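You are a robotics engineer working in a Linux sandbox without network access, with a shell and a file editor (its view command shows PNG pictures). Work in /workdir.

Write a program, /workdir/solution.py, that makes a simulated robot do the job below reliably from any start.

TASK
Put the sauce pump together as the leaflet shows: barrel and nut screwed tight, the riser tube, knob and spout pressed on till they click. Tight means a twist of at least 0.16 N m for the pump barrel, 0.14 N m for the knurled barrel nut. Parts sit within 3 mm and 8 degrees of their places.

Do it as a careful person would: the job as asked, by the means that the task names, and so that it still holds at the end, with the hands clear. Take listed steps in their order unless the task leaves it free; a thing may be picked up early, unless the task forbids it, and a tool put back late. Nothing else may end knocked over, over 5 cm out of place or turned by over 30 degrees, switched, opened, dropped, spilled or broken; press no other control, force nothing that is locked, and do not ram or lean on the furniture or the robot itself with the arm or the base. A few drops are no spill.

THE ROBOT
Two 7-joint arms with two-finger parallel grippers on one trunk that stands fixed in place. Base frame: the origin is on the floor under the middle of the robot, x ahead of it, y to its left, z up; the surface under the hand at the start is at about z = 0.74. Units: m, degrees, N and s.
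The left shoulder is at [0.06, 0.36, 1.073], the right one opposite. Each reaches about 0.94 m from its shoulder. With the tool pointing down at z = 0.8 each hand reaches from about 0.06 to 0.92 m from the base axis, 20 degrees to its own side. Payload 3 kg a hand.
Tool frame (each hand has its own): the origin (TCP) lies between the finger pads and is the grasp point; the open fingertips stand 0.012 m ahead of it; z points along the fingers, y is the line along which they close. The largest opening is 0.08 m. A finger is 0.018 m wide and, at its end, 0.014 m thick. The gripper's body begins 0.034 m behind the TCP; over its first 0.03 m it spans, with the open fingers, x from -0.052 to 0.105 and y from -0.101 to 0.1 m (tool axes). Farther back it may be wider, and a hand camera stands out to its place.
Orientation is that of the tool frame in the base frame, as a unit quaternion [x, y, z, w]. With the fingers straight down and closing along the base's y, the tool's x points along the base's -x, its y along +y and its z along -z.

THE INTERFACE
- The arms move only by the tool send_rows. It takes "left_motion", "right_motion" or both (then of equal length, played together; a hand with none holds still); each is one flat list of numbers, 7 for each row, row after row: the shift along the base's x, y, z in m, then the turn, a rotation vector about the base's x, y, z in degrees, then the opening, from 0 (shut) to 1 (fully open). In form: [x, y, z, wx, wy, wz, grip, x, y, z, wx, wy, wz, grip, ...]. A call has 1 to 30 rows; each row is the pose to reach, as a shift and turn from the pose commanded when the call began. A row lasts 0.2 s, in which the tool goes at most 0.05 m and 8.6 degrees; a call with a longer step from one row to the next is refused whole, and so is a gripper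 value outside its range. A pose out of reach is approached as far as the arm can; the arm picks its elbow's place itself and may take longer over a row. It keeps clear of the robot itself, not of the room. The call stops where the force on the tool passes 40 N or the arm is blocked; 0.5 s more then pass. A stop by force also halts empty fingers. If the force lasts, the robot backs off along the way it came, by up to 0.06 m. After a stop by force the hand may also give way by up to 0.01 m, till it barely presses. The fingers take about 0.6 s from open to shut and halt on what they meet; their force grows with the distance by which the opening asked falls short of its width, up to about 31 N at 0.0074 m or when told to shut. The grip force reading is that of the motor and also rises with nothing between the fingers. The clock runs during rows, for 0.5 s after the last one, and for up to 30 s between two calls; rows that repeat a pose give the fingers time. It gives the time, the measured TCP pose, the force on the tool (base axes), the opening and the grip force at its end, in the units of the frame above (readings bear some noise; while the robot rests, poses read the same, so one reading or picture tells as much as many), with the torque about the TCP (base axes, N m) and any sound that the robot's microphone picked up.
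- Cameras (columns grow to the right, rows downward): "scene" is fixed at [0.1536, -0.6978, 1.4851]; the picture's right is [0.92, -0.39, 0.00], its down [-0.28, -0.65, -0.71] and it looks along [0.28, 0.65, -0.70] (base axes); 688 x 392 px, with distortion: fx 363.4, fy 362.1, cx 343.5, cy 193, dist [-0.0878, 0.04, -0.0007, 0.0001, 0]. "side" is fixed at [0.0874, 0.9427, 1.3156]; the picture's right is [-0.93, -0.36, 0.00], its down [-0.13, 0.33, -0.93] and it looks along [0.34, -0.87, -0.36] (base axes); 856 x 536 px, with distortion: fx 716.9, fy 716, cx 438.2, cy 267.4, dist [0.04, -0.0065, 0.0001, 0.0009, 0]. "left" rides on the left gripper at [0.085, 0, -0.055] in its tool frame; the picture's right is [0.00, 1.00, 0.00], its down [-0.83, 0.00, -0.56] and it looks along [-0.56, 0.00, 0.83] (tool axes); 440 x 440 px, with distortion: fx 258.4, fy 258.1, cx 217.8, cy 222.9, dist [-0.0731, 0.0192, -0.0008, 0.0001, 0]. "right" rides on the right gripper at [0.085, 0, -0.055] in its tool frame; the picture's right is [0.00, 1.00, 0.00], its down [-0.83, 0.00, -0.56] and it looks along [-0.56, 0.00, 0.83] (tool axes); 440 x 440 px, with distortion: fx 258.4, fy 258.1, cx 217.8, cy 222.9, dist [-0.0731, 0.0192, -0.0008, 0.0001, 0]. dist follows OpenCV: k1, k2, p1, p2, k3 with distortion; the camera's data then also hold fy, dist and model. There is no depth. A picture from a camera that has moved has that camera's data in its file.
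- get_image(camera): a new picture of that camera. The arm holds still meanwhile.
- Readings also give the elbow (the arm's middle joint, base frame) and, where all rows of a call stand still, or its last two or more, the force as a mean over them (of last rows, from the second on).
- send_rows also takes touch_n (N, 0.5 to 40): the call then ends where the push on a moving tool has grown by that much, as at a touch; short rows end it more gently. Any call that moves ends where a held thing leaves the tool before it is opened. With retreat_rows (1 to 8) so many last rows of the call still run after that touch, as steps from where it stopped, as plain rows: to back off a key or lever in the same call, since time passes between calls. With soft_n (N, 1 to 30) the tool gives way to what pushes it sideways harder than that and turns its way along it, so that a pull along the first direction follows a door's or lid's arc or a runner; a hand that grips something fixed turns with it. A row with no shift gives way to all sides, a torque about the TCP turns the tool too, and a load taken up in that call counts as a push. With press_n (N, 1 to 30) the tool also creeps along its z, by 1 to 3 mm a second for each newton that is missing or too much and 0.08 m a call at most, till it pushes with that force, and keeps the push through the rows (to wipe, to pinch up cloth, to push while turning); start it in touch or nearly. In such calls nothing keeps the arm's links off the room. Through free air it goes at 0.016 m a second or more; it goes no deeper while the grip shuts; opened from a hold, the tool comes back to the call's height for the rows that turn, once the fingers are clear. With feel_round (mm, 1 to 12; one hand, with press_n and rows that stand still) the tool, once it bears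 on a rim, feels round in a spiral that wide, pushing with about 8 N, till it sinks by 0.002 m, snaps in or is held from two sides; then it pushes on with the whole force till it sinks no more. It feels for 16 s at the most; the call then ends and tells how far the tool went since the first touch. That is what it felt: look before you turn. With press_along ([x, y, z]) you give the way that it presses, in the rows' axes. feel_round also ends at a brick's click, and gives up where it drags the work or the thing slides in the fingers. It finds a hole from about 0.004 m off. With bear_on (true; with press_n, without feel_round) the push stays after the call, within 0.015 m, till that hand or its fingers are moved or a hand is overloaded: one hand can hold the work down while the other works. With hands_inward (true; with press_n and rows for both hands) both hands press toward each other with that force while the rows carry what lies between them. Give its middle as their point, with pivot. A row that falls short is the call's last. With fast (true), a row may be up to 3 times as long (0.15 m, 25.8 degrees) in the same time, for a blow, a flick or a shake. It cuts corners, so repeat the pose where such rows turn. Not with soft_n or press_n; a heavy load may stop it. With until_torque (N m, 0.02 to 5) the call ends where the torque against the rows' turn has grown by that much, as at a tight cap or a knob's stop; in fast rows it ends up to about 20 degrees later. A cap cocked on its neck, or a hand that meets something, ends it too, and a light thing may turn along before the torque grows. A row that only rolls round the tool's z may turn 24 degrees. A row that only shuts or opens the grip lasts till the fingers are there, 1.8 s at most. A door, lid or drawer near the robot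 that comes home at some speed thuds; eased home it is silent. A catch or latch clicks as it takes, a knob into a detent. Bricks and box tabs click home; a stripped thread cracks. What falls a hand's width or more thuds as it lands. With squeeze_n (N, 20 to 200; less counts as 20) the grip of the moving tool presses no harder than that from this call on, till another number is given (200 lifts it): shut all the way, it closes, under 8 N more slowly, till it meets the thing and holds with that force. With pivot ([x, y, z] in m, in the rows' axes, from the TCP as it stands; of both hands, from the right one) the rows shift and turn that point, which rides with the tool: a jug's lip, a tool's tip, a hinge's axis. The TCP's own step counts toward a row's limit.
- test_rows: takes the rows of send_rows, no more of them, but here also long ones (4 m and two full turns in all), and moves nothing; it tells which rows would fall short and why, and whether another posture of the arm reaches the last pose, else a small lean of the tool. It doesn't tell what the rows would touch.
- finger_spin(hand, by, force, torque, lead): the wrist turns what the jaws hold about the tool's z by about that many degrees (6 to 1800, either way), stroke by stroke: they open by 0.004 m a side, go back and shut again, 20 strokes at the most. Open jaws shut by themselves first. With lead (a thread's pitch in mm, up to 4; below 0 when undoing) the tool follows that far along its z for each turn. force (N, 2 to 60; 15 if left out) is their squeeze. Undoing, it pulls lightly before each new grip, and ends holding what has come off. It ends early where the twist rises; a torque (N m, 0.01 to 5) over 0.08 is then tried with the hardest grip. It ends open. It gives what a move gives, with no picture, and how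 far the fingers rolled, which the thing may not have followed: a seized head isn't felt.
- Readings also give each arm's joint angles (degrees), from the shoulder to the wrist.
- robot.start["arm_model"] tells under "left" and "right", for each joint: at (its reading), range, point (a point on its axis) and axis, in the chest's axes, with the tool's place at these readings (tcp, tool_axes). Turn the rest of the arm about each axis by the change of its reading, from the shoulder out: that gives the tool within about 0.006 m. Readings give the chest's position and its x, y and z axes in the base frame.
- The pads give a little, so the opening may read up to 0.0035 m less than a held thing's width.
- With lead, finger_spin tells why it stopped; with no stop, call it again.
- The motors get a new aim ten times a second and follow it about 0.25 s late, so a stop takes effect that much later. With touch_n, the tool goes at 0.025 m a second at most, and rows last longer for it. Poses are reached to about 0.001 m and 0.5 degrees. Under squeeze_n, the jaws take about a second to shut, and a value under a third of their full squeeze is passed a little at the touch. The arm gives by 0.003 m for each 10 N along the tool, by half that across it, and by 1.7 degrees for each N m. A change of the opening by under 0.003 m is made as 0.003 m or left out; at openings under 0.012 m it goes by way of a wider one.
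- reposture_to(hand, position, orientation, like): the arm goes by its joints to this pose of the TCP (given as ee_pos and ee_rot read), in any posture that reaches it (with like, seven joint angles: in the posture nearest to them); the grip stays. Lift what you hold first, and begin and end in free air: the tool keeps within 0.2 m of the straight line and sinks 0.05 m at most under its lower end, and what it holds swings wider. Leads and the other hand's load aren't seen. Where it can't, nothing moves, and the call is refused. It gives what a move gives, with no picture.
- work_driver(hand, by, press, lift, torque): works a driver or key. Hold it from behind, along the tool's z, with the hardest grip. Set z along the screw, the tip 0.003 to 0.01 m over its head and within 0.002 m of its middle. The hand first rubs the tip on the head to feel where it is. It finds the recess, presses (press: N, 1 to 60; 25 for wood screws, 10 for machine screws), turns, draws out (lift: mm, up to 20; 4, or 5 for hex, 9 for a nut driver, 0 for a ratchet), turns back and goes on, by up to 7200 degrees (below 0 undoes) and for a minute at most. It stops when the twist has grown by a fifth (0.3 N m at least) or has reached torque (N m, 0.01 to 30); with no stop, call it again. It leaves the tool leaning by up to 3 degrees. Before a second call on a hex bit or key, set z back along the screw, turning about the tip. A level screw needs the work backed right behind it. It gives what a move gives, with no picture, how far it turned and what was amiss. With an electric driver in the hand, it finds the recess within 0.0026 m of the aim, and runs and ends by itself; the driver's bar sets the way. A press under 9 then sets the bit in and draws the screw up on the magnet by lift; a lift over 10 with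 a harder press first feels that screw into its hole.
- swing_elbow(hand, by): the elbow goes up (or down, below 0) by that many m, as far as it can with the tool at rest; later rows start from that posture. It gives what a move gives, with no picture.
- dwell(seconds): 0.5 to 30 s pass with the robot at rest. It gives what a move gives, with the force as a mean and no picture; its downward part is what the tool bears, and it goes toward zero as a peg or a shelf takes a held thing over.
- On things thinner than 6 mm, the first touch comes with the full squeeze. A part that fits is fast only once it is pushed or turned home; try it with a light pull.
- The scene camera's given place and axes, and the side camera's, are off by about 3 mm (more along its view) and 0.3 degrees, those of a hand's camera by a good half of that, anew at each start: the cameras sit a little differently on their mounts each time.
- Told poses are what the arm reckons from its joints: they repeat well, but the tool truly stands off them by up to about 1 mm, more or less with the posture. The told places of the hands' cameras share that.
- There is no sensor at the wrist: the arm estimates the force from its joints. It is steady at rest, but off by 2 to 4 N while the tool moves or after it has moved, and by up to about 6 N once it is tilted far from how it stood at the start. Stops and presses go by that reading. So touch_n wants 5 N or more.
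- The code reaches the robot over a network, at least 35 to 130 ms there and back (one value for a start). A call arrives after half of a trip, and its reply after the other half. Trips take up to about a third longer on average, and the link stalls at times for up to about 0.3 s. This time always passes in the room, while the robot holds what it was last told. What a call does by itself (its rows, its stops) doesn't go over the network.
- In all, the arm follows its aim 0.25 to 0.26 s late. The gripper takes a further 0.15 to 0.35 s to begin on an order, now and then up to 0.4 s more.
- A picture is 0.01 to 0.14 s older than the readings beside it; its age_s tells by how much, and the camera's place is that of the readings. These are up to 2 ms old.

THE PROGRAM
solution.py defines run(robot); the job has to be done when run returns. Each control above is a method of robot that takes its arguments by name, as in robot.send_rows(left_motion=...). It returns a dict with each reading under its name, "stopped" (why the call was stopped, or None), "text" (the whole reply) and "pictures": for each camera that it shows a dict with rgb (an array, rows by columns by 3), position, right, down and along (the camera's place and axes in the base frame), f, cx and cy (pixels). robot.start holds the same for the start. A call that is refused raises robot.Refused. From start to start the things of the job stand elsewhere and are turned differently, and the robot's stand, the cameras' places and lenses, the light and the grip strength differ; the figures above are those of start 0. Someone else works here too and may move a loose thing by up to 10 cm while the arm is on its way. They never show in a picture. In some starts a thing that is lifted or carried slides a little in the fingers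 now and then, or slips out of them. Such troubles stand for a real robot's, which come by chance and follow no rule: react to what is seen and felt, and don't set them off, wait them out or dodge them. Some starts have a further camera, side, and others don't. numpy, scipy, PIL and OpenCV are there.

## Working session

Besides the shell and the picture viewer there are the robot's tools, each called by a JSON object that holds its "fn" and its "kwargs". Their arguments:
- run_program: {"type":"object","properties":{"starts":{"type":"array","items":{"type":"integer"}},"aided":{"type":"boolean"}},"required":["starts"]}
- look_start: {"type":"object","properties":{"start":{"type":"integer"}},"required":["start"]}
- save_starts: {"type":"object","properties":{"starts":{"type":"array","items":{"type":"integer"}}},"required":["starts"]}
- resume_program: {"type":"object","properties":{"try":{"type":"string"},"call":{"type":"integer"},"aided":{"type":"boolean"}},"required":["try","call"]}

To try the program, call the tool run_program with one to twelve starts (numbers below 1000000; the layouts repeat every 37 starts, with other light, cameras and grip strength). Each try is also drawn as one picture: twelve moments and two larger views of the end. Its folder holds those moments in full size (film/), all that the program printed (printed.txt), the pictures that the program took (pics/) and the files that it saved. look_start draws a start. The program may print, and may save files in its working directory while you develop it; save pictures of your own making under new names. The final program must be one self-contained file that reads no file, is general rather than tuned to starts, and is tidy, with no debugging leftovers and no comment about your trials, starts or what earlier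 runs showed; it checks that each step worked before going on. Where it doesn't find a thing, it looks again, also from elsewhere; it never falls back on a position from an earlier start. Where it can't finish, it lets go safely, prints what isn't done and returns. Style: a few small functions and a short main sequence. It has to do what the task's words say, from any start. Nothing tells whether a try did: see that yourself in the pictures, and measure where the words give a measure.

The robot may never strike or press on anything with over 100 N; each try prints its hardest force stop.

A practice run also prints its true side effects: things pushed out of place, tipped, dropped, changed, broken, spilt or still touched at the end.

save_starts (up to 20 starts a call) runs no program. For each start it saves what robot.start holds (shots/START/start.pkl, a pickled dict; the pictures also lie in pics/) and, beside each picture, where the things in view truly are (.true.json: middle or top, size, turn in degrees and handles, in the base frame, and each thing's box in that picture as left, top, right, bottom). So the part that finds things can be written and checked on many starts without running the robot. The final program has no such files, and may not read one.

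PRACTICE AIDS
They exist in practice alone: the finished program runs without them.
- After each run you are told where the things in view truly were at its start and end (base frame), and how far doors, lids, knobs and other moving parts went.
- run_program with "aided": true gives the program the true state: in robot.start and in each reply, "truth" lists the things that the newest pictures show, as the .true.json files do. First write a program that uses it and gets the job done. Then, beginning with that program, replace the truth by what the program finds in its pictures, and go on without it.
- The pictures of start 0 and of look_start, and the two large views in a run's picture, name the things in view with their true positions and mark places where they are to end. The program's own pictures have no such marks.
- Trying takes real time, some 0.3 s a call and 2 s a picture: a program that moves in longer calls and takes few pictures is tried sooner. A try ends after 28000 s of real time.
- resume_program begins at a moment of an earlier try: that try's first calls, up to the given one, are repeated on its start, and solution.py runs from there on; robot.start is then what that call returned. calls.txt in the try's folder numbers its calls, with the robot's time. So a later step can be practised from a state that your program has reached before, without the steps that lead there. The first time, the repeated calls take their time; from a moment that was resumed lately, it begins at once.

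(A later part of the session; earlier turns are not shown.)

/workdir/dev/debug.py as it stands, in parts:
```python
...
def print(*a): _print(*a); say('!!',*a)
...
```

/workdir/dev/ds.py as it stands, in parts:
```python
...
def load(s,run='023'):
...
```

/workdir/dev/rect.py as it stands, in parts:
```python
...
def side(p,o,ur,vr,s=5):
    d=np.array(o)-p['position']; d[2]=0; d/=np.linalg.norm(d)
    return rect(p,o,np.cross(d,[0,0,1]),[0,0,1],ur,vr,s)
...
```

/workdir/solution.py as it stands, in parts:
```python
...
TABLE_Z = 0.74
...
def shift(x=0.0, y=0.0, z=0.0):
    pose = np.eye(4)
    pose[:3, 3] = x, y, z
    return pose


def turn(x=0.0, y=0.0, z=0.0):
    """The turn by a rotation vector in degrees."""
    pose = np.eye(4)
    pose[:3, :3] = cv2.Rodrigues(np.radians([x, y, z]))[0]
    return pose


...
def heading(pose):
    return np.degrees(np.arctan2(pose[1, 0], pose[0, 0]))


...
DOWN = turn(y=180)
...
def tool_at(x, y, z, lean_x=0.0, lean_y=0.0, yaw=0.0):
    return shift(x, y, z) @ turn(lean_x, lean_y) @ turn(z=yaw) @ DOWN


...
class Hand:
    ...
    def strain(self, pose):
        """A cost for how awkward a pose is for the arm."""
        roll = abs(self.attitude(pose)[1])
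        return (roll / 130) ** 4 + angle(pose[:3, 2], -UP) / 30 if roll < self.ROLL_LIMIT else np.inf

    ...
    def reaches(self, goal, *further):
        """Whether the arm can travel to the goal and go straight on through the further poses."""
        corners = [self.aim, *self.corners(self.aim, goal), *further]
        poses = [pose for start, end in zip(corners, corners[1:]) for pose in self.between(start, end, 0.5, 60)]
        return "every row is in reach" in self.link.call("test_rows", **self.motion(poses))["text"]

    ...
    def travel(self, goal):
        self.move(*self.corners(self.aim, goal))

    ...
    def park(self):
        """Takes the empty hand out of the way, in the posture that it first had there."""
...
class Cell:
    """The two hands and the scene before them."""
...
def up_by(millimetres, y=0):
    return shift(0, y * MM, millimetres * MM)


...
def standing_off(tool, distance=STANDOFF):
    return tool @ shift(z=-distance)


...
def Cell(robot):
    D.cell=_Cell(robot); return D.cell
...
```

```bash
cd /workdir; cat src/10_solids.py src/35_search.py
```

```text
# ---------------------------------------------------------------- solids
# An edge is a row of point, tangent and bulge. A crease has no bulge; the flank of something
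# round lies on its axis and is seen that far to the side of it.

def circle(radius, z, centre=(0, 0), spacing=2 * MM):
    a = np.linspace(0, 2 * np.pi, max(10, int(2 * np.pi * radius / spacing)), endpoint=False)
    c, s = np.cos(a), np.sin(a)
    return np.c_[centre[0] + radius * c, centre[1] + radius * s, z + 0 * a, -s, c, 0 * a, 0 * a]


def segment(a, b, spacing=2 * MM):
    a, b = np.asarray(a, float), np.asarray(b, float)
    count = max(1, int(np.linalg.norm(b - a) / spacing))
    share = (np.arange(count)[:, None] + 0.5) / count
    return np.c_[a + share * (b - a), np.tile(unit(b - a), (count, 1)), np.zeros(count)]


def flanks(axis, radius):
    """The two edges of something round about that axis."""
    return np.vstack([np.c_[axis[:, :6], np.broadcast_to(side * radius, len(axis))] for side in (1, -1)])


def carry_edges(pose, edges):
    return np.c_[carry(pose, edges[:, :3]), edges[:, 3:6] @ pose[:3, :3].T, edges[:, 6]]


def within_planes(start, way, low, high):
    """The stretch of each ray that lies between two planes."""
    way = np.where(abs(way) < 1e-9, 1e-9, way)
    a, b = (low - start) / way, (high - start) / way
    return np.minimum(a, b), np.maximum(a, b)


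def within_cylinder(start, way, radius):
    """The stretch of each ray that lies in an upright, endless cylinder."""
    a = (way ** 2).sum(1) + 1e-12
    middle = -(start * way).sum(1) / a
    half = np.sqrt(np.maximum(middle ** 2 - ((start ** 2).sum(1) - radius ** 2) / a, 0))
    return middle - half, middle + half


class Solid:
    """A box or cylinder with upright holes, in its own frame. Subclasses take millimetres."""
    frame, holes, radius, edges = np.eye(4), (), None, np.zeros((0, 7))

    def at(self, x=0, y=0, z=0, turned=np.eye(4)):
        self.frame = shift(x * MM, y * MM, z * MM) @ turned
        return self

    def moved(self, pose):
        twin = copy.copy(self)
        twin.frame = pose @ self.frame
        return twin

    def hides(self, start, way, reach):
        """Which rays pass through the material."""
        inset = 0.25 * MM
        near, far = within_planes(start, way, self.low + inset, self.high - inset)
        near, far = np.maximum(near.max(1), 0), np.minimum(far.min(1), reach)
        if self.radius:
            enter, leave = within_cylinder(start[:, :2], way[:, :2], self.radius - inset)
            near, far = np.maximum(near, enter), np.minimum(far, leave)
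        length = far - near
        for x, y, r in self.holes:
            enter, leave = within_cylinder(start[:, :2] - (x, y), way[:, :2], r + inset)
            length = length - np.maximum(np.minimum(far, leave) - np.maximum(near, enter), 0)
        return length > 1e-5

    def distance(self, points):
        """Distance from the material, below zero inside it."""
        gap = np.maximum(self.low - points, points - self.high)
        if self.radius:
            gap = np.c_[np.hypot(points[:, 0], points[:, 1]) - self.high[0], gap[:, 2]]
        for x, y, r in self.holes:
            gap[:, 0] = np.maximum(gap[:, 0], r - np.hypot(points[:, 0] - x, points[:, 1] - y))
        return np.linalg.norm(np.maximum(gap, 0), axis=1) + np.minimum(gap.max(1), 0)

    def outline(self, eye, up):
        """The edges where that eye sees them, but for flanks that face the ground and merge with it."""
        points, tangents, bulge = self.edges[:, :3], self.edges[:, 3:6], self.edges[:, 6:]
        aside = np.cross(tangents, eye - points)
        ratio = np.clip(bulge / (np.linalg.norm(aside, axis=1, keepdims=True) + 1e-9), -1, 1)
        aside = unit(aside)
        out = bulge * (aside * np.sqrt(1 - ratio ** 2) + ratio * np.cross(aside, tangents))
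        return np.c_[points + out, tangents, 0 * bulge][(abs(ratio[:, 0]) < 1) & (out @ up > -0.15 * abs(bulge[:, 0]) - 0.9 * MM)]

    def skin(self, spacing):
        """Points all over the surface."""
        axes = [np.linspace(a, b, int(np.ceil((b - a) / spacing)) + 1) for a, b in zip(self.low, self.high)]
        grid = np.stack(np.meshgrid(*axes), -1).reshape(-1, 3)
        points = grid[((grid == self.low) | (grid == self.high)).any(1)]
        if self.radius:
            points[:, :2] /= np.maximum(np.hypot(*points[:, :2].T) / self.high[0], 1)[:, None]
        return carry(self.frame, points)


class Box(Solid):
    def __init__(self, low, high, holes=(), corner=0, spacing=2, drawn=True):
        self.low, self.high, self.holes = np.array(low) * MM, np.array(high) * MM, np.array(holes) * MM
        self.corners = np.array(list(itertools.product(*zip(self.low, self.high))))
        edges = [circle(r, z, (x, y)) for x, y, r in self.holes for z in (self.low[2], self.high[2])]
        for axis, i, j in itertools.product(range(2 if corner else 3), range(2), range(2)) if drawn else ():
            a, b = (np.where(np.roll([end, i, j], axis), self.high, self.low) for end in (0, 1))
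            edges.append(segment(a + np.eye(3)[axis] * corner * MM, b - np.eye(3)[axis] * corner * MM, spacing * MM))
        self.edges = np.vstack([self.edges, *edges])


class Tube(Solid):
    """A cylinder or cone from z0 to z1; rims tells which of its ends show as edges."""

    def __init__(self, radius, z0, z1, bore=0, top=None, rims=(0, 1)):
        radii, ends = np.array([radius, top or radius]) * MM, np.array([z0, z1]) * MM
        self.radius, self.holes = radii.min(), [(0, 0, bore * MM)] if bore else ()
        self.low, self.high = np.r_[-radii.max(), -radii.max(), ends[0]], np.r_[radii.max(), radii.max(), ends[1]]
        self.corners = np.vstack([circle(r, z)[:, :3] for r, z in zip(radii, ends)])
        axis = segment(UP * ends[0], UP * ends[1])
        sides = [] if top else [flanks(axis, self.radius)]
        self.edges = np.vstack(sides + [circle(r, ends[i]) for i in rims for r in (radii[i], bore * MM) if r])


def pipe(a, b, radius, rims=()):
    """A rod between two points."""
    way = np.subtract(b, a)
    return Tube(radius, 0, np.linalg.norm(way), rims=rims).at(*a, swing(UP, way))


class Ball(Tube):
    """A mirror ball. Its rim mirrors the ground; what shows is the mirrored room, like a smaller ball a little higher up."""

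    def __init__(self, radius):
        super().__init__(radius, 0, 2 * radius)
        self.edges = circle(self.radius, 1.3 * self.radius)
        self.edges[:, :2], self.edges[:, 6] = 0, 0.77 * self.radius

    def hides(self, start, way, reach):
        return np.zeros(len(start), bool)

    def distance(self, points):
        return np.linalg.norm(points - UP * self.radius, axis=1) - self.radius

    def outline(self, eye, up):
        centre = self.edges[0, :3]
        return carry_edges(shift(*centre) @ swing(UP, eye - centre), circle(self.edges[0, 6], 0, spacing=MM))


class Coil(Tube):
    def __init__(self, radius, wire, height, turns):
        super().__init__(radius, 0, height)
        a, middle = np.linspace(0, 2 * np.pi * turns, 20 * turns), (radius - wire) * MM
        path = np.c_[middle * np.cos(a), middle * np.sin(a), np.linspace(wire, height - wire, len(a)) * MM]
        windings = [np.c_[path, unit(np.gradient(path, axis=0)), 0 * a], circle(middle, path[0, 2]), circle(middle, path[-1, 2])]
        self.edges = flanks(np.vstack(windings), wire * MM)

    def hides(self, start, way, reach):
        return np.zeros(len(start), bool)


class Drawing(Box):
    """A box that is known by the lines on it rather than by its own edges."""

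    def __init__(self, low, high, lines, spacing):
        super().__init__(low, high, drawn=False)
        self.edges = np.vstack([segment(np.array(a) * MM, np.array(b) * MM, spacing * MM) for a, b in lines])


def hidden(points, eye, bodies):
    """Which points the bodies, as (solids, pose) pairs, hide from the eye."""
    reach = np.linalg.norm(eye - points, axis=1)
    way, covered = (eye - points) / reach[:, None], np.zeros(len(points), bool)
    for solids, pose in bodies:
        for solid in solids:
            back = inverse(pose @ solid.frame)
            covered |= solid.hides(carry(back, points), way @ back[:3, :3].T, reach)
    return covered


def gaps(points, bodies):
    """How far each point is from the nearest of the bodies."""
    nearest = np.ones(len(points))
    for solids, pose in bodies:
        for solid in solids:
            local = carry(inverse(pose @ solid.frame), points)
            near = ((local > solid.low - 0.03) & (local < solid.high + 0.03)).all(1)
            if near.any():
                nearest[near] = np.minimum(nearest[near], solid.distance(local[near]))
    return np.minimum(nearest, 0.03)


def outline_of(solids, pose, eye):
    frames = [pose @ solid.frame for solid in solids]
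    return np.vstack([carry_edges(frame, solid.outline(carry(inverse(frame), eye), frame[2, :3])) for solid, frame in zip(solids, frames)])


def skin_of(solids, spacing):
    return np.vstack([solid.skin(spacing) for solid in solids])


def sparse(points, count):
    """So many of the points, as far from each other as can be."""
    chosen, distance = [], np.linalg.norm(points - points.mean(0), axis=1)
    for _ in range(count):
        chosen.append(points[distance.argmax()])
        distance = np.minimum(distance if len(chosen) > 1 else 1, np.linalg.norm(points - chosen[-1], axis=1))
    return np.array(chosen)


def corners_of(solids):
    return np.vstack([carry(solid.frame, solid.corners) for solid in solids])


def middle_of(solids):
    corners = corners_of(solids)
    return (corners.min(0) + corners.max(0)) / 2


def top_of(solids, pose):
    return carry(pose, corners_of(solids))[:, 2].max()


# ---------------------------------------------------------------- searching

class Clues:
    """The edges of a picture that no known body accounts for, as a map of their nearness for each direction."""
    DIRECTIONS, UNSEEN = 12, 0.08

    def __init__(self, picture, parts, fixtures, colour=None):
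        self.picture, self.fixtures, self.nearness = picture, fixtures, {}
        self.unseen = grow(picture.cover(picture.blockers + parts), 2)
        self.unseen[[0, -1]] = self.unseen[:, [0, -1]] = True
        drawn = np.zeros_like(self.unseen)
        for solids, pose in fixtures:
            u, v = picture.project(picture.edges_of(solids[:1], pose)[:, :3]).round().astype(int).T
            drawn[v, u] = True
        wanted = ~self.unseen & (grow(picture.colour(colour), 3) if colour else ~grow(drawn, 2) & grow(~picture.colour("blue"), 2))
        u, v = np.clip(picture.points.round(), 0, picture.size - 1).astype(int).T
        keep = wanted[v, u] & (picture.strengths > 0.6)
        direction = np.arctan2(picture.normals[:, 1], picture.normals[:, 0]) / np.pi * self.DIRECTIONS
        self.gaps = np.empty((self.DIRECTIONS, *wanted.shape), np.float32)
        for index in range(self.DIRECTIONS):
            alike = keep & (abs((direction - index + self.DIRECTIONS / 2) % self.DIRECTIONS - self.DIRECTIONS / 2) < 1.1)
            blank = np.ones(wanted.shape, np.uint8)
            blank[v[alike], u[alike]] = 0
            self.gaps[index] = cv2.distanceTransform(blank, cv2.DIST_L2, 3)

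    def vote(self, places, radius):
        """For each place: whether an edge shows within the radius of it, and whether it is in view at all."""
        eye = self.picture.pose[:3, 3]
        gap, shown = self.picture.sample(np.where(self.unseen, -1, self.gaps.min(0)), places)
        shown &= (gap >= 0) & ~hidden(places, eye, [(solids[:1], pose) for solids, pose in self.fixtures])
        return shown & (gap < 4 + radius * self.picture.focal / np.linalg.norm(places - eye, axis=1)), shown

    def rate(self, edges, poses, reach):
        """For each pose, how much nearer its edges lie to like ones of the picture than chance would have it."""
        if reach not in self.nearness:
            near = np.exp(-np.minimum(self.gaps / reach, 9) ** 2 / 2)
            self.nearness[reach] = np.where(self.unseen, np.float32(self.UNSEEN), near - 0.8 * cv2.blur(near.mean(0), (9, 9)))
        picture, edges = self.picture, edges.astype(np.float32)
        local = (inverse(picture.pose) @ poses).astype(np.float32)
        x, y, z = (local[:, i, :3] @ edges[:, :3].T + local[:, i, 3:] for i in range(3))
        tx, ty, tz = (local[:, i, :3] @ edges[:, 3:6].T for i in range(3))
        z = np.maximum(z, np.float32(0.01))
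        normal = np.arctan2(x * tz - tx * z, ty * z - y * tz)
        scale = np.float32(picture.focal) / z
        u, v = (np.clip(scale * (a + edges[:, 6] * b) + np.float32(c + 0.5), 0, int(n - 1)).astype(np.int32)
                for a, b, c, n in zip((x, y), (np.cos(normal), np.sin(normal)), picture.centre, picture.size))
        direction = (normal * np.float32(self.DIRECTIONS / np.pi) + np.float32(self.DIRECTIONS + 0.5)).astype(np.int32) % self.DIRECTIONS
        return self.nearness[reach][direction, v, u].mean(1)


def grow(mask, pixels):
    return cv2.dilate(mask.astype(np.uint8), cv2.getStructuringElement(cv2.MORPH_ELLIPSE, (2 * pixels + 1,) * 2)) > 0


def grid_round(centre, span, step):
    steps = np.arange(-span, span, step)
    return np.stack(np.meshgrid(centre[0] + steps, centre[1] + steps, TABLE_Z), -1).reshape(-1, 3)


def poses_at(places, turns):
    """Poses from places and rotation vectors in radians."""
    poses = np.tile(np.eye(4), (len(places), 1, 1))
    poses[:, :3, :3], poses[:, :3, 3] = Rotation.from_rotvec(turns).as_matrix(), places
    return poses


def resting_poses(solids, rolls, clues, centre, span, count):
    """Random poses in which a thing may rest round the centre, at places where the pictures show something."""
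    corners, middle, grid = corners_of(solids), middle_of(solids), grid_round(centre, span, min(4 * MM, span / 20))
    poses, places_by_height, count = [np.zeros((0, 4, 4))], {}, count // len(rolls) // len(LEVELS)
    for roll, level in itertools.product(rolls, LEVELS):
        resting = turn(x=roll) @ shift(*-middle)
        height = level * MM - carry(resting, corners)[:, 2].min()
        key = round(height / (6 * MM))
        if key not in places_by_height:
            votes, views = sum(np.array(clue.vote(grid + UP * height, np.ptp(corners, axis=0).min() / 2), int) for clue in clues)
            places_by_height[key] = grid[(votes >= 2) & (votes > 0.7 * views)]
        if len(places_by_height[key]):
            places = RANDOM.choice(places_by_height[key], count) + UP * height
            poses.append(poses_at(places, np.outer(RANDOM.uniform(0, 2 * np.pi, count), UP)) @ resting)
    return np.concatenate(poses)


def best_of(poses, scores, middle, count):
    """The best poses, with only a few of them alike."""
    order = np.argsort(-scores)[:50 * count]
    cells = np.c_[(poses[order, :2, :3] @ middle + poses[order, :2, 3]) / (20 * MM), 0.7 * poses[order, :3, 2]].round().astype(int)
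    taken, chosen = collections.Counter(), []
    for index, cell in zip(order, map(tuple, cells)):
        taken[cell] += 1
        if taken[cell] <= max(1, count // 25):
            chosen.append(index)
    return poses[chosen[:count]]


def unrest(skin, poses, supports):
    """For each pose, how far it floats above its supports or sinks into them."""
    points = (poses[:, :3, :3] @ skin.T + poses[:, :3, 3:]).transpose(0, 2, 1)
    return abs(gaps(points.reshape(-1, 3), supports).reshape(points.shape[:2]).min(1))


def some_of(rows, count):
    return rows[np.linspace(0, len(rows) - 1, count).astype(int)]


def varied(poses, middle, slack, count):
    """So many random variations of each pose."""
    poses = np.repeat(poses @ shift(*middle), count, 0)
    steps = RANDOM.normal(0, slack, (len(poses), 6))
    poses[:, :3, :3] = Rotation.from_rotvec(steps[:, 3:]).as_matrix() @ poses[:, :3, :3]
    poses[:, :3, 3] += steps[:, :3]
    return poses @ shift(*-middle)


def sketch_of(solids):
    """The edges of a thing as seen from anywhere: flanks, which always show, count double."""
    edges = np.vstack([carry_edges(solid.frame, solid.edges) for solid in solids])
    return np.repeat(edges, 1 + (edges[:, 6] != 0), 0)


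def breed(solids, poses, clues, slack, supports=()):
    """The likeliest few poses of a thing: the given ones are rated, and the better ones varied again and again."""
    middle, edges = middle_of(solids), sketch_of(solids)
    skin = sparse(skin_of(solids, 3 * MM), 100)
    for reach, points, keep, spread in ((4, 24, 2000, 1), (3, 40, 800, 0.8), (3, 60, 400, 0.7), (2, 90, 200, 0.5), (1.5, 120, 100, 0.3), (1.5, 150, 6, 0)):
        scores = sum(clue.rate(some_of(edges, points), poses, reach) for clue in clues) / len(clues)
        if supports and len(poses):
            better = np.argsort(-scores)[:max(4 * keep, 1000)]
            poses, scores = poses[better], scores[better] - 0.03 * np.maximum(unrest(skin, poses[better], supports) / MM - reach, 0)
        poses = best_of(poses, scores, middle, keep)
        if spread and len(poses):
            poses = np.concatenate([poses, varied(poses, middle, spread * slack, 9)])
    return poses


def blue_slabs(pictures):
    """Poses of the blue boards, from left to right."""
    grid = grid_round((0.6, 0), 0.7, 4 * MM) + UP * SLAB[1][2] * MM
    votes = sum(np.logical_and(*picture.sample(picture.colour("blue") & ~grow(picture.cover(picture.blockers), 2), grid)) * 1 for picture in pictures)
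    side = round(np.sqrt(len(grid)))
    count, labels, stats, _ = cv2.connectedComponentsWithStats(cv2.morphologyEx((votes > 0).astype(np.uint8).reshape(side, side), cv2.MORPH_OPEN, np.ones((3, 3))))
    slabs = []
    for label in 1 + np.argsort(-stats[1:, cv2.CC_STAT_AREA])[:2]:
        (x, y), (length, width), spin = cv2.minAreaRect(grid[labels.ravel() == label, :2].astype(np.float32))
        if min(length, width) > 0.15:
            slabs.append(shift(x, y, TABLE_Z) @ turn(z=(spin + (90 if length > width else 180)) % 180 - 90))
    return sorted(slabs, key=lambda pose: -pose[1, 3])
```

```bash
cd /workdir; grep -rh "changed by as much" runs/0[0-2]*/printed.txt runs/0[0-2]*/log.txt 2>/dev/null | cut -c1-330 | sort | uniq -c | sort -rn | head -8; grep -rh "stopped" runs/01*/printed.txt | cut -c1-200 | head -8; sed -n '/== riser/,/== lid/p' runs/025_start0/log.txt | cut -c1-200
```

```text
      1 touch [ 0.4666 -0.1408  0.945 ] F [2.8, 0.2, 0.3] M [0.1, 0.44, 0.04] w 0.0 22.1 ["stopped in row 1 (left hand): the force on the tool changed by as much as was asked; the commanded pose now lies on the row's line, as far along as the tool got"]
      1 touch [ 0.4664 -0.1404  0.8718] F [1.8, -2.8, -1.8] M [0.24, 0.18, -0.05] w 0.0396 31.1 ["stopped in row 1 (left hand): the force on the tool changed by as much as was asked; the commanded pose now lies on the row's line, as far along as the tool got"]
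      1 touch [ 0.4664 -0.1402  0.8692] F [0.7, -1.3, -2.6] M [-0.18, 0.1, 0.07] w 0.0398 30.9 ['stops so far: 1, the hardest at 40 N', "stopped in row 1 (left hand): the force on the tool changed by as much as was asked; the commanded pose now lies on the row's line, as far along as the tool got"]
      1 touch [ 0.4648 -0.2065  0.8973] F [1.3, 2.1, -0.2] M [-0.08, 0.36, 0.19] w 0.0216 31.1 ["stopped in row 1 (left hand): the force on the tool changed by as much as was asked; the commanded pose now lies on the row's line, as far along as the tool got"]
      1 down [ 0.4659 -0.1691  0.8659] F [-0.1, -2.4, -0.7] M [0.16, -0.07, 0.09] w 0.0704 0.1 ["stopped in row 2 (right hand): the force on the tool changed by as much as was asked; the commanded pose now lies on the row's line, as far along as the tool got"]
      1 down [ 0.4659 -0.169   0.909 ] F [0.9, 0.3, -3.4] M [0.09, -0.01, -0.06] w 0.0704 0.0 ["stopped in row 2 (right hand): the force on the tool changed by as much as was asked; the commanded pose now lies on the row's line, as far along as the tool got"]
      1 down [ 0.4658 -0.1394  0.9411] F [-1.7, -0.3, -0.7] M [0.05, -0.29, 0.01] w 0.0372 31.1 ['stops so far: 3, the hardest at 44 N', "stopped in row 1 (right hand): the force on the tool changed by as much as was asked; the commanded pose now lies on the row's line, as far along as the tool got"]
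      1 down [ 0.4647 -0.1395  0.9453] F [-0.1, 0.0, 0.4] M [-0.06, -0.13, -0.17] w 0.0 24.0 ['stops so far: 3, the hardest at 42 N', "stopped in row 1 (right hand): the force on the tool changed by as much as was asked; the commanded pose now lies on the row's line, as far along as the tool got"]
STOP [0.4447 0.1334 0.7791] F [2.8, -0.1, 0.9] M [0.08, 0.26, 0.1] w 0.0392 0.1 ['stops so far: 1, the hardest at 40 N', 'stopped in row 2 (left hand): the force on the tool passed its limit at 40 N (
touch [ 0.4664 -0.1404  0.8718] F [1.8, -2.8, -1.8] M [0.24, 0.18, -0.05] w 0.0396 31.1 ["stopped in row 1 (left hand): the force on the tool changed by as much as was asked; the commanded pose now li
spin [ 0.4669 -0.1354  0.8648] F [0.7, 0.8, 0.5] M [-0.02, 0.13, 0.04] w 0.0608 0.2 ['fingers rolled: 1070.0', 'strokes: 8', 'stopped: the twist at the wrist rose to the torque asked for']
touch [ 0.4648 -0.2065  0.8973] F [1.3, 2.1, -0.2] M [-0.08, 0.36, 0.19] w 0.0216 31.1 ["stopped in row 1 (left hand): the force on the tool changed by as much as was asked; the commanded pose now lie
down [ 0.4659 -0.169   0.909 ] F [0.9, 0.3, -3.4] M [0.09, -0.01, -0.06] w 0.0704 0.0 ["stopped in row 2 (right hand): the force on the tool changed by as much as was asked; the commanded pose now lie
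down [ 0.4659 -0.1691  0.8659] F [-0.1, -2.4, -0.7] M [0.16, -0.07, 0.09] w 0.0704 0.1 ["stopped in row 2 (right hand): the force on the tool changed by as much as was asked; the commanded pose now li
STOP [0.3721 0.0823 0.8777] F [-0.4, -0.9, -0.8] M [0.13, 0.07, -0.01] w 0.0 24.1 ['stopped in row 2 (left hand): the held thing left the tool; the commanded pose is now the measured one']
lift [0.3721 0.0823 0.8777] F [-0.4, -0.9, -0.8] M [0.13, 0.07, -0.01] w 0.0 24.1 ['stopped in row 2 (left hand): the held thing left the tool; the commanded pose is now the measured one']
[151 308s 612r] == riser
[152 308s 615r]  pick riser left [0.655 0.016 0.865] lean [ 0. -0.] roll -2 final cost 0.0 crowd 0.09
[154 314s 620r]   refine pick riser 1 share 0.59 err [ 0.1  0.6 -0.8] tilt 0.0/0
[156 318s 627r]   creep left 0.17 z 863.9 calls 1 F [0.7, 0.6, 1.1]
[157 319s 630r]   jaws 0.0 -> 21.4 Mz -0.06 -0.06
[159 321s 636r]   fit measure_hold riser share 0.54 moved [ 0.45 -1.46 -0.58] err [ 0.2 -0.3 -2.4] tilt 0.1/0
[162 326s 647r]   fit measure_hold riser share 0.48 moved [-0.15 -0.19  0.33] err [ 0.2 -0.  -2.3] tilt 0.5/0
[162 326s 647r]   fit measure_block block share 0.46 moved [ 0.29 -0.31  0.1 ] err [ 0.8  0.9 -1.3] tilt 0.0/0 yaw -0.2
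[166 332s 659r]   creep left 20.14 z 896.4 calls 2 F [1.4, -1.1, -1.2]
[167 350s 703r]    reply: ['the left tool went since the first touch: [0.0013, -0.0019, -0.0009]']
[172 355s 715r]    reply: ['heard: snap']
[173 356s 717r]   press True z 880.0
[174 358s 720r]   jaws 28.0 -> 28.4 Mz 0.02 -0.04
[178 361s 725r]   fit measure_block block share 0.52 moved [-0.04  0.2  -0.07] err [-0.2  1.1 -1.3] tilt 0.0/0 yaw -0.2
[178 361s 725r]   sits riser share 0.55 off [ 0.02 -0.01 -0.07] err [ 0.2  1.  -1.9] tilt 0.0/0
[178 361s 725r]  done riser err [ 0.2  1.  -1.8] tilt 0.0/0
[178 361s 725r] == lid
```

```bash
cd /workdir; grep -h "creep left" runs/025_start[012]/log.txt | awk '$6>1.5{print $6, "calls", $10}' | tr '\n' ';'; echo; sed -n '362,368p' runs/025_start1/calls.txt; grep -n "def creep" -A13 runs/025_start1/solution.py
```

```text
1.62 calls 2;4.34 calls 2;20.14 calls 2;6.34 calls 2;44.32 calls 2;6.35 calls 2;6.53 calls 2;1.78 calls 1;12.2 calls 2;5.03 calls 2;6.59 calls 2;6.18 calls 2;29.8 calls 2;6.07 calls 2;30.7 calls 1;25.0 calls 1;32.9 calls 1;25.2 calls 1;37.2 calls 1;32.8 calls 1;19.5 calls 2;1.78 calls 2;11.8 calls 2;4.88 calls 2;8.28 calls 2;5.97 calls 2;5.11 calls 2;
362 742.7 s get_image
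363 744.1 s send_rows
364 745.3 s send_rows
365 748.1 s send_rows
366 760.7 s send_rows
367 761.5 s send_rows
368 766.8 s send_rows
913:    def creep(self, goal):
914-        """Goes slowly in a straight line to the goal or a touch; gives the way that is left."""
915-        way = unit(goal[:3, 3] - self.aim[:3, 3])
916-        while True:
917-            before = self.pose
918-            stopped = self.follow([*self.between(self.aim, goal, 2.5 * MM, 4), goal], touch_n=6)
919-            left = (goal - self.pose)[:3, 3] @ way
920-            if stopped:
921-                self.aim = shift(*-left * way) @ goal
922-            if not stopped or apart(before, self.pose) < 1 * MM or left < 0.5 * MM:
923-                return left
924-
925-    def jaws(self, opening):
926-        self.opening = opening
```

```bash
cd /workdir; python3 -c "
import pickle,glob,numpy as np
s=pickle.load(open(glob.glob('shots/0/start.pkl')[0],'rb'))
m=s['arm_model']; print(m.keys()); 
import pprint; pprint.pprint(m['right'],width=200)
print([k for k in s])
"; cat runs/025_start1/printed.txt | tail -5 | cut -c1-300
```

```text
dict_keys(['left', 'right'])
{'at': [1.86, -2.69, 1.6, 120.68, 0.09, 62.0, 3.38],
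 'axis': [[0.0, 0.0, 1.0], [-0.0325, 0.9995, 0.0], [-0.0468, -0.0015, 0.9989], [-0.0603, 0.9982, -0.0013], [0.8814, 0.0527, -0.4694], [-0.0596, 0.9982, 0.0], [0.0002, 0.0, -1.0]],
 'point': [[0.06, -0.36, 0.0], [0.06, -0.36, 0.0], [0.0452, -0.3605, 0.3157], [0.1275, -0.3555, 0.3195], [0.5046, -0.3328, 0.2121], [0.5046, -0.3328, 0.2121], [0.5924, -0.3276, 0.1051]],
 'range': [[-164.0, 164.0], [-99.0, 99.0], [-164.0, 164.0], [6.0, 174.0], [-164.0, 164.0], [-33.0, 179.0], [-209.0, 119.0]],
 'slides': [False, False, False, False, False, False, False],
 'tcp': [0.5925, -0.3276, 0.0051],
 'tool_axes': [[-1.0, -0.0006, -0.0002], [-0.0006, 1.0, 0.0], [0.0002, 0.0, -1.0]]}
['stopped', 'text', 'clock', 'left_ee_pos', 'left_ee_rot', 'left_contact_force', 'left_wrist_torque', 'left_gripper_width', 'left_gripper_force', 'left_joint angles', 'left_elbow', 'right_ee_pos', 'right_ee_rot', 'right_contact_force', 'right_wrist_torque', 'right_gripper_width', 'right_gripper_force', 'right_joint angles', 'right_elbow', 'chest position', 'chest axes', 'pictures', 'arm_model']
Trying again: the yellow collar did not go home; it stayed 25 mm above its place.
Trying again: the right hand did not get through: None.
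Trying again: the yellow collar did not go home; it stayed 33 mm above its place.
Trying again: the right hand did not get through: None.
Stopped: the yellow collar is not in its place after 6 tries. Not done: yellow collar, green collar, knob, spout
```

```bash
cd /workdir; grep -rh "short" runs/0[0-2]*/printed.txt 2>/dev/null | grep -v "would fall" | cut -c1-520 | head -5; grep -rh "short" runs/0[0-2]*/log.txt runs/0[0-2]*/*.txt 2>/dev/null | grep -v "would fall" | cut -c1-420 | head -5
```

```text
(no output)
```

```bash
cd /workdir; cat > dev/e_kin.py <<'EOF'

def run(robot):
    cell=Cell(robot); L,R=cell.hands
    for h in cell.hands: h.park(); print(h.side,h.home_joints)
    def grip(p): return up_by(15) @ turn(y=p) @ DOWN @ up_by(-6)
    for (x,y) in ((0.47,-0.14),(0.54,0.07),(0.68,-0.12),(0.68,0.07),(0.58,-0.03)):
        place=shift(x,y,TABLE_Z+0.117)
        for h in cell.hands:
            for p in (44,-44):
                out=[]
                for az in range(0,360,20):   # azimuth of the wrist as seen from the nut, at the start
                    first=None
                    st=[place@turn(z=az+(0 if p>0 else 180)-k)@grip(p) for k in range(0,121,30)]
                    a=heading(np.c_[-st[0][:3,2],np.zeros((3,1))]) 
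                    if max(h.strain(t) for t in st)==np.inf: out.append('  .'); continue
                    ok=h.reaches(standing_off(st[0]),*st,*st[::-1][1:])
                    out.append('%3d'%(a%360+0.5) if ok else '  x')
                print((x,y),h.side[0],p,' '.join(out))
    # shortfall text
    R.travel(tool_at(0.8,-0.36,1.15))
    r=robot.send_rows(right_motion=sum([[0.03*k,0,0,0,0,0,1] for k in range(1,9)],[]))
    print(r['stopped']); print(r['text'])
    r=robot.send_rows(right_motion=[0,0,0,0,0,0,1]); print(r['right_ee_pos'])
    r=robot.send_rows(right_motion=[-0.04,0,0,0,0,0,1,-0.08,0,0,0,0,0,1]); print(r['right_ee_pos'])
    r=robot.send_rows(right_motion=sum([[0.004*k,0,0,0,0,0,1] for k in range(1,30)],[]),touch_n=6)
    print(r['stopped']); print(r['text'])
EOF
cat src/*.py dev/e_kin.py > solution.py
```

```text
(no output)
```

{"fn": "run_program", "kwargs": {"starts": [0], "aided": true}}

```text
start 0: the program ran to its end; ended at 35 s after 200 calls; force stops 0; side effects: none; picture: runs/026_start0/film.png
truly, at the start (base frame, m): valve block middle [0.467, -0.165, 0.764], turned -89.0 degrees; large valve ball middle [0.44, 0.065, 0.771], turned -90.0 degrees; small valve ball middle [0.44, -0.005, 0.767], turned -90.0 degrees; barrel seal middle [0.445, 0.133, 0.764], turned -90.0 degrees; pump lid middle [0.655, -0.375, 0.772], turned -90.0 degrees; return spring middle [0.492, 0.026, 0.78], turned 85.0 degrees; plunger middle [0.372, 0.082, 0.794], turned -152.0 degrees; portion collar middle [0.564, -0.378, 0.759], turned 162.0 degrees; portion collar middle [0.424, -0.362, 0.759], turned 162.0 degrees; pump barrel middle [0.655, 0.125, 0.798], turned -90.0 degrees; riser tube middle [0.655, 0.015, 0.821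], turned -90.0 degrees; knurled barrel nut middle [0.545, -0.31, 0.762], turned -90.0 degrees; plunger knob middle [0.45, -0.31, 0.765], turned -90.0 degrees; sauce spout middle [0.422, -0.422, 0.761], turned -169.0 degrees; barrel board middle [0.555, 0.065, 0.757], turned -90.0 degrees; lid board middle [0.555, -0.375, 0.752], turned -90.0 degrees
truly, at the end (base frame, m): valve block middle [0.467, -0.165, 0.764], turned -89.0 degrees; large valve ball middle [0.44, 0.065, 0.771], turned -90.0 degrees; small valve ball middle [0.44, -0.005, 0.767], turned -90.0 degrees; barrel seal middle [0.445, 0.133, 0.764], turned -90.0 degrees; pump lid middle [0.655, -0.375, 0.772], turned -90.0 degrees; return spring middle [0.492, 0.026, 0.78], turned 85.0 degrees; plunger middle [0.372, 0.082, 0.794], turned -152.0 degrees; portion collar middle [0.564, -0.378, 0.759], turned 162.0 degrees; portion collar middle [0.424, -0.362, 0.759], turned 162.0 degrees; pump barrel middle [0.655, 0.125, 0.798], turned -90.0 degrees; riser tube middle [0.655, 0.015, 0.821], turned -90.0 degrees; knurled barrel nut middle [0.545, -0.31, 0.762], turned -90.0 degrees; plunger knob middle [0.45, -0.31, 0.765], turned -90.0 degrees; sauce spout middle [0.422, -0.422, 0.761], turned -169.0 degrees; sauce pump leaflet middle [0.851, -0.112, 0.873], turned -90.0 degrees
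 260   .   .   .   .
(0.68, 0.07) r 44   .   .   x   x   x   x   x   x   x   x   x   x   .   .   .   .   .   .
(0.68, 0.07) r -44   x   x   x   .   .   .   .   .   .   .   .   . 240 260 280 300   x   x
(0.58, -0.03) l 44   x   x   x   x   x   .   .   .   .   .   .   .   . 260 280   x   x   x
(0.58, -0.03) l -44   .   .   .   x   x   x 120 140 160 180 200 220 240   .   .   .   .   .
(0.58, -0.03) r 44   .   .   x  60  80 100 120 140 160 180 200   x   .   .   .   .   .   .
(0.58, -0.03) r -44 360   x   x   .   .   .   .   .   .   .   .   . 240 260 280 300 320 340
None
clock: 26.2
left_ee_pos: [0.3597, 0.4199, 1.0999]
left_ee_rot: [0.382, 0.924, -0.001, -0.001]
left_contact_force: [0.0, 0.2, 0.2]
left_wrist_torque: [0.02, 0.09, -0.11]
left_gripper_width: 0.08
left_gripper_force: 0.1
left_joint angles: [5.3, -47.9, -14.0, 154.6, -10.8, 72.8, -45.9]
left_elbow: [-0.118, 0.3969, 1.344]
right_ee_pos: [0.8089, -0.3602, 1.1499]
right_ee_rot: [-0.001, 1.0, -0.001, 0.001]
right_contact_force: [-0.7, -0.4, 0.3]
right_wrist_torque: [0.15, -0.3, -0.22]
right_gripper_width: 0.08
right_gripper_force: 0.0
right_joint angles: [-2.8, 50.5, 8.4, 29.9, -6.7, 99.7, 1.3]
right_elbow: [0.356, -0.3618, 1.2111]
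right hand out of reach, approached as far as the arm can: row 1 (row 1: the arm is stretched; short by 0.021 m and 0.0 degrees)
right joints allow a turn about the tool's z of: [120.0, -210.0]
chest position: [-0.0002, 0.0001, 1.073]
chest axes: [[1.0, 0.0, 0.0001], [0.0, 1.0, 0.0], [-0.0001, 0.0, 1.0]]
[0.8089, -0.3601, 1.1496]
[0.73, -0.3593, 1.1485]
None
clock: 34.6
left_ee_pos: [0.3597, 0.4198, 1.0999]
left_ee_rot: [0.382, 0.924, -0.001, -0.001]
left_contact_force: [1.2, -0.6, 0.8]
left_wrist_torque: [0.18, 0.23, 0.08]
left_gripper_width: 0.08
left_gripper_force: 0.1
left_joint angles: [5.3, -47.9, -14.0, 154.6, -10.8, 72.8, -45.9]
left_elbow: [-0.118, 0.3969, 1.344]
right_ee_pos: [0.8093, -0.3599, 1.1493]
right_ee_rot: [-0.001, 1.0, -0.001, 0.001]
right_contact_force: [-1.0, -1.0, 0.1]
right_wrist_torque: [0.23, -0.11, -0.05]
right_gripper_width: 0.08
right_gripper_force: 0.0
right_joint angles: [-2.1, 53.9, 8.1, 23.7, -6.8, 102.4, 1.1]
right_elbow: [0.3639, -0.36, 1.1929]
right hand out of reach, approached as far as the arm can: row 21 (row 21: the arm is stretched; short by 0.004 m and 0.0 degrees)
right joints allow a turn about the tool's z of: [120.0, -210.0]
chest position: [-0.0001, 0.0001, 1.073]
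chest axes: [[1.0, 0.0, 0.0], [0.0, 1.0, 0.0], [0.0, 0.0, 1.0]]
```

```bash
cd /workdir; head -22 runs/026_start0/printed.txt
```

```text
left [5.3, -47.9, -14.0, 154.7, -10.8, 72.8, -45.9]
right [-3.5, -46.9, -6.6, 155.0, -5.1, 71.7, -51.4]
(0.47, -0.14) l 44   x   x   x   x   .   .   .   .   .   .   .   . 240 260   x   x   x   x
(0.47, -0.14) l -44   .   .   .   x   x 100 120 140 160 180 200 220   .   .   .   .   .   .
(0.47, -0.14) r 44   .   .  40  60  80 100 120 140 160 180 200 220   .   .   .   .   .   .
(0.47, -0.14) r -44 360  20  40   .   .   .   .   .   .   .   .   .   x 260 280 300 320 340
(0.54, 0.07) l 44   0  20  40  60  80   .   .   .   .   .   .   .   . 260 280 300 320 340
(0.54, 0.07) l -44   .   .   .   .  80 100 120 140 160 180 200 220 240   .   .   .   .   .
(0.54, 0.07) r 44   .   .   .   x   x   x   x   x   x 180 200 220 240   .   .   .   .   .
(0.54, 0.07) r -44 360   x   x   x   .   .   .   .   .   .   .   . 240 260 280 300 320 340
(0.68, -0.12) l 44   x   x   x   x   .   .   .   .   .   .   .   .   .   x   x   x   x   x
(0.68, -0.12) l -44   .   .   .   x   x   x   x   x   x 180 200 220   x   .   .   .   .   .
(0.68, -0.12) r 44   .   .   x   x   x   x   x   x   x 180 200   .   .   .   .   .   .   .
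(0.68, -0.12) r -44   x   x   x   .   .   .   .   .   .   .   . 220 240 260 280 300 320   x
(0.68, 0.07) l 44   x   x   x   x   x   .   .   .   .   .   .   .   . 260   x   x   x   x
(0.68, 0.07) l -44   .   .   .   .   x   x   x 140 160 180 200 220 240 260   .   .   .   .
(0.68, 0.07) r 44   .   .   x   x   x   x   x   x   x   x   x   x   .   .   .   .   .   .
(0.68, 0.07) r -44   x   x   x   .   .   .   .   .   .   .   .   . 240 260 280 300   x   x
(0.58, -0.03) l 44   x   x   x   x   x   .   .   .   .   .   .   .   . 260 280   x   x   x
(0.58, -0.03) l -44   .   .   .   x   x   x 120 140 160 180 200 220 240   .   .   .   .   .
(0.58, -0.03) r 44   .   .   x  60  80 100 120 140 160 180 200   x   .   .   .   .   .   .
(0.58, -0.03) r -44 360   x   x   .   .   .   .   .   .   .   .   . 240 260 280 300 320 340
```

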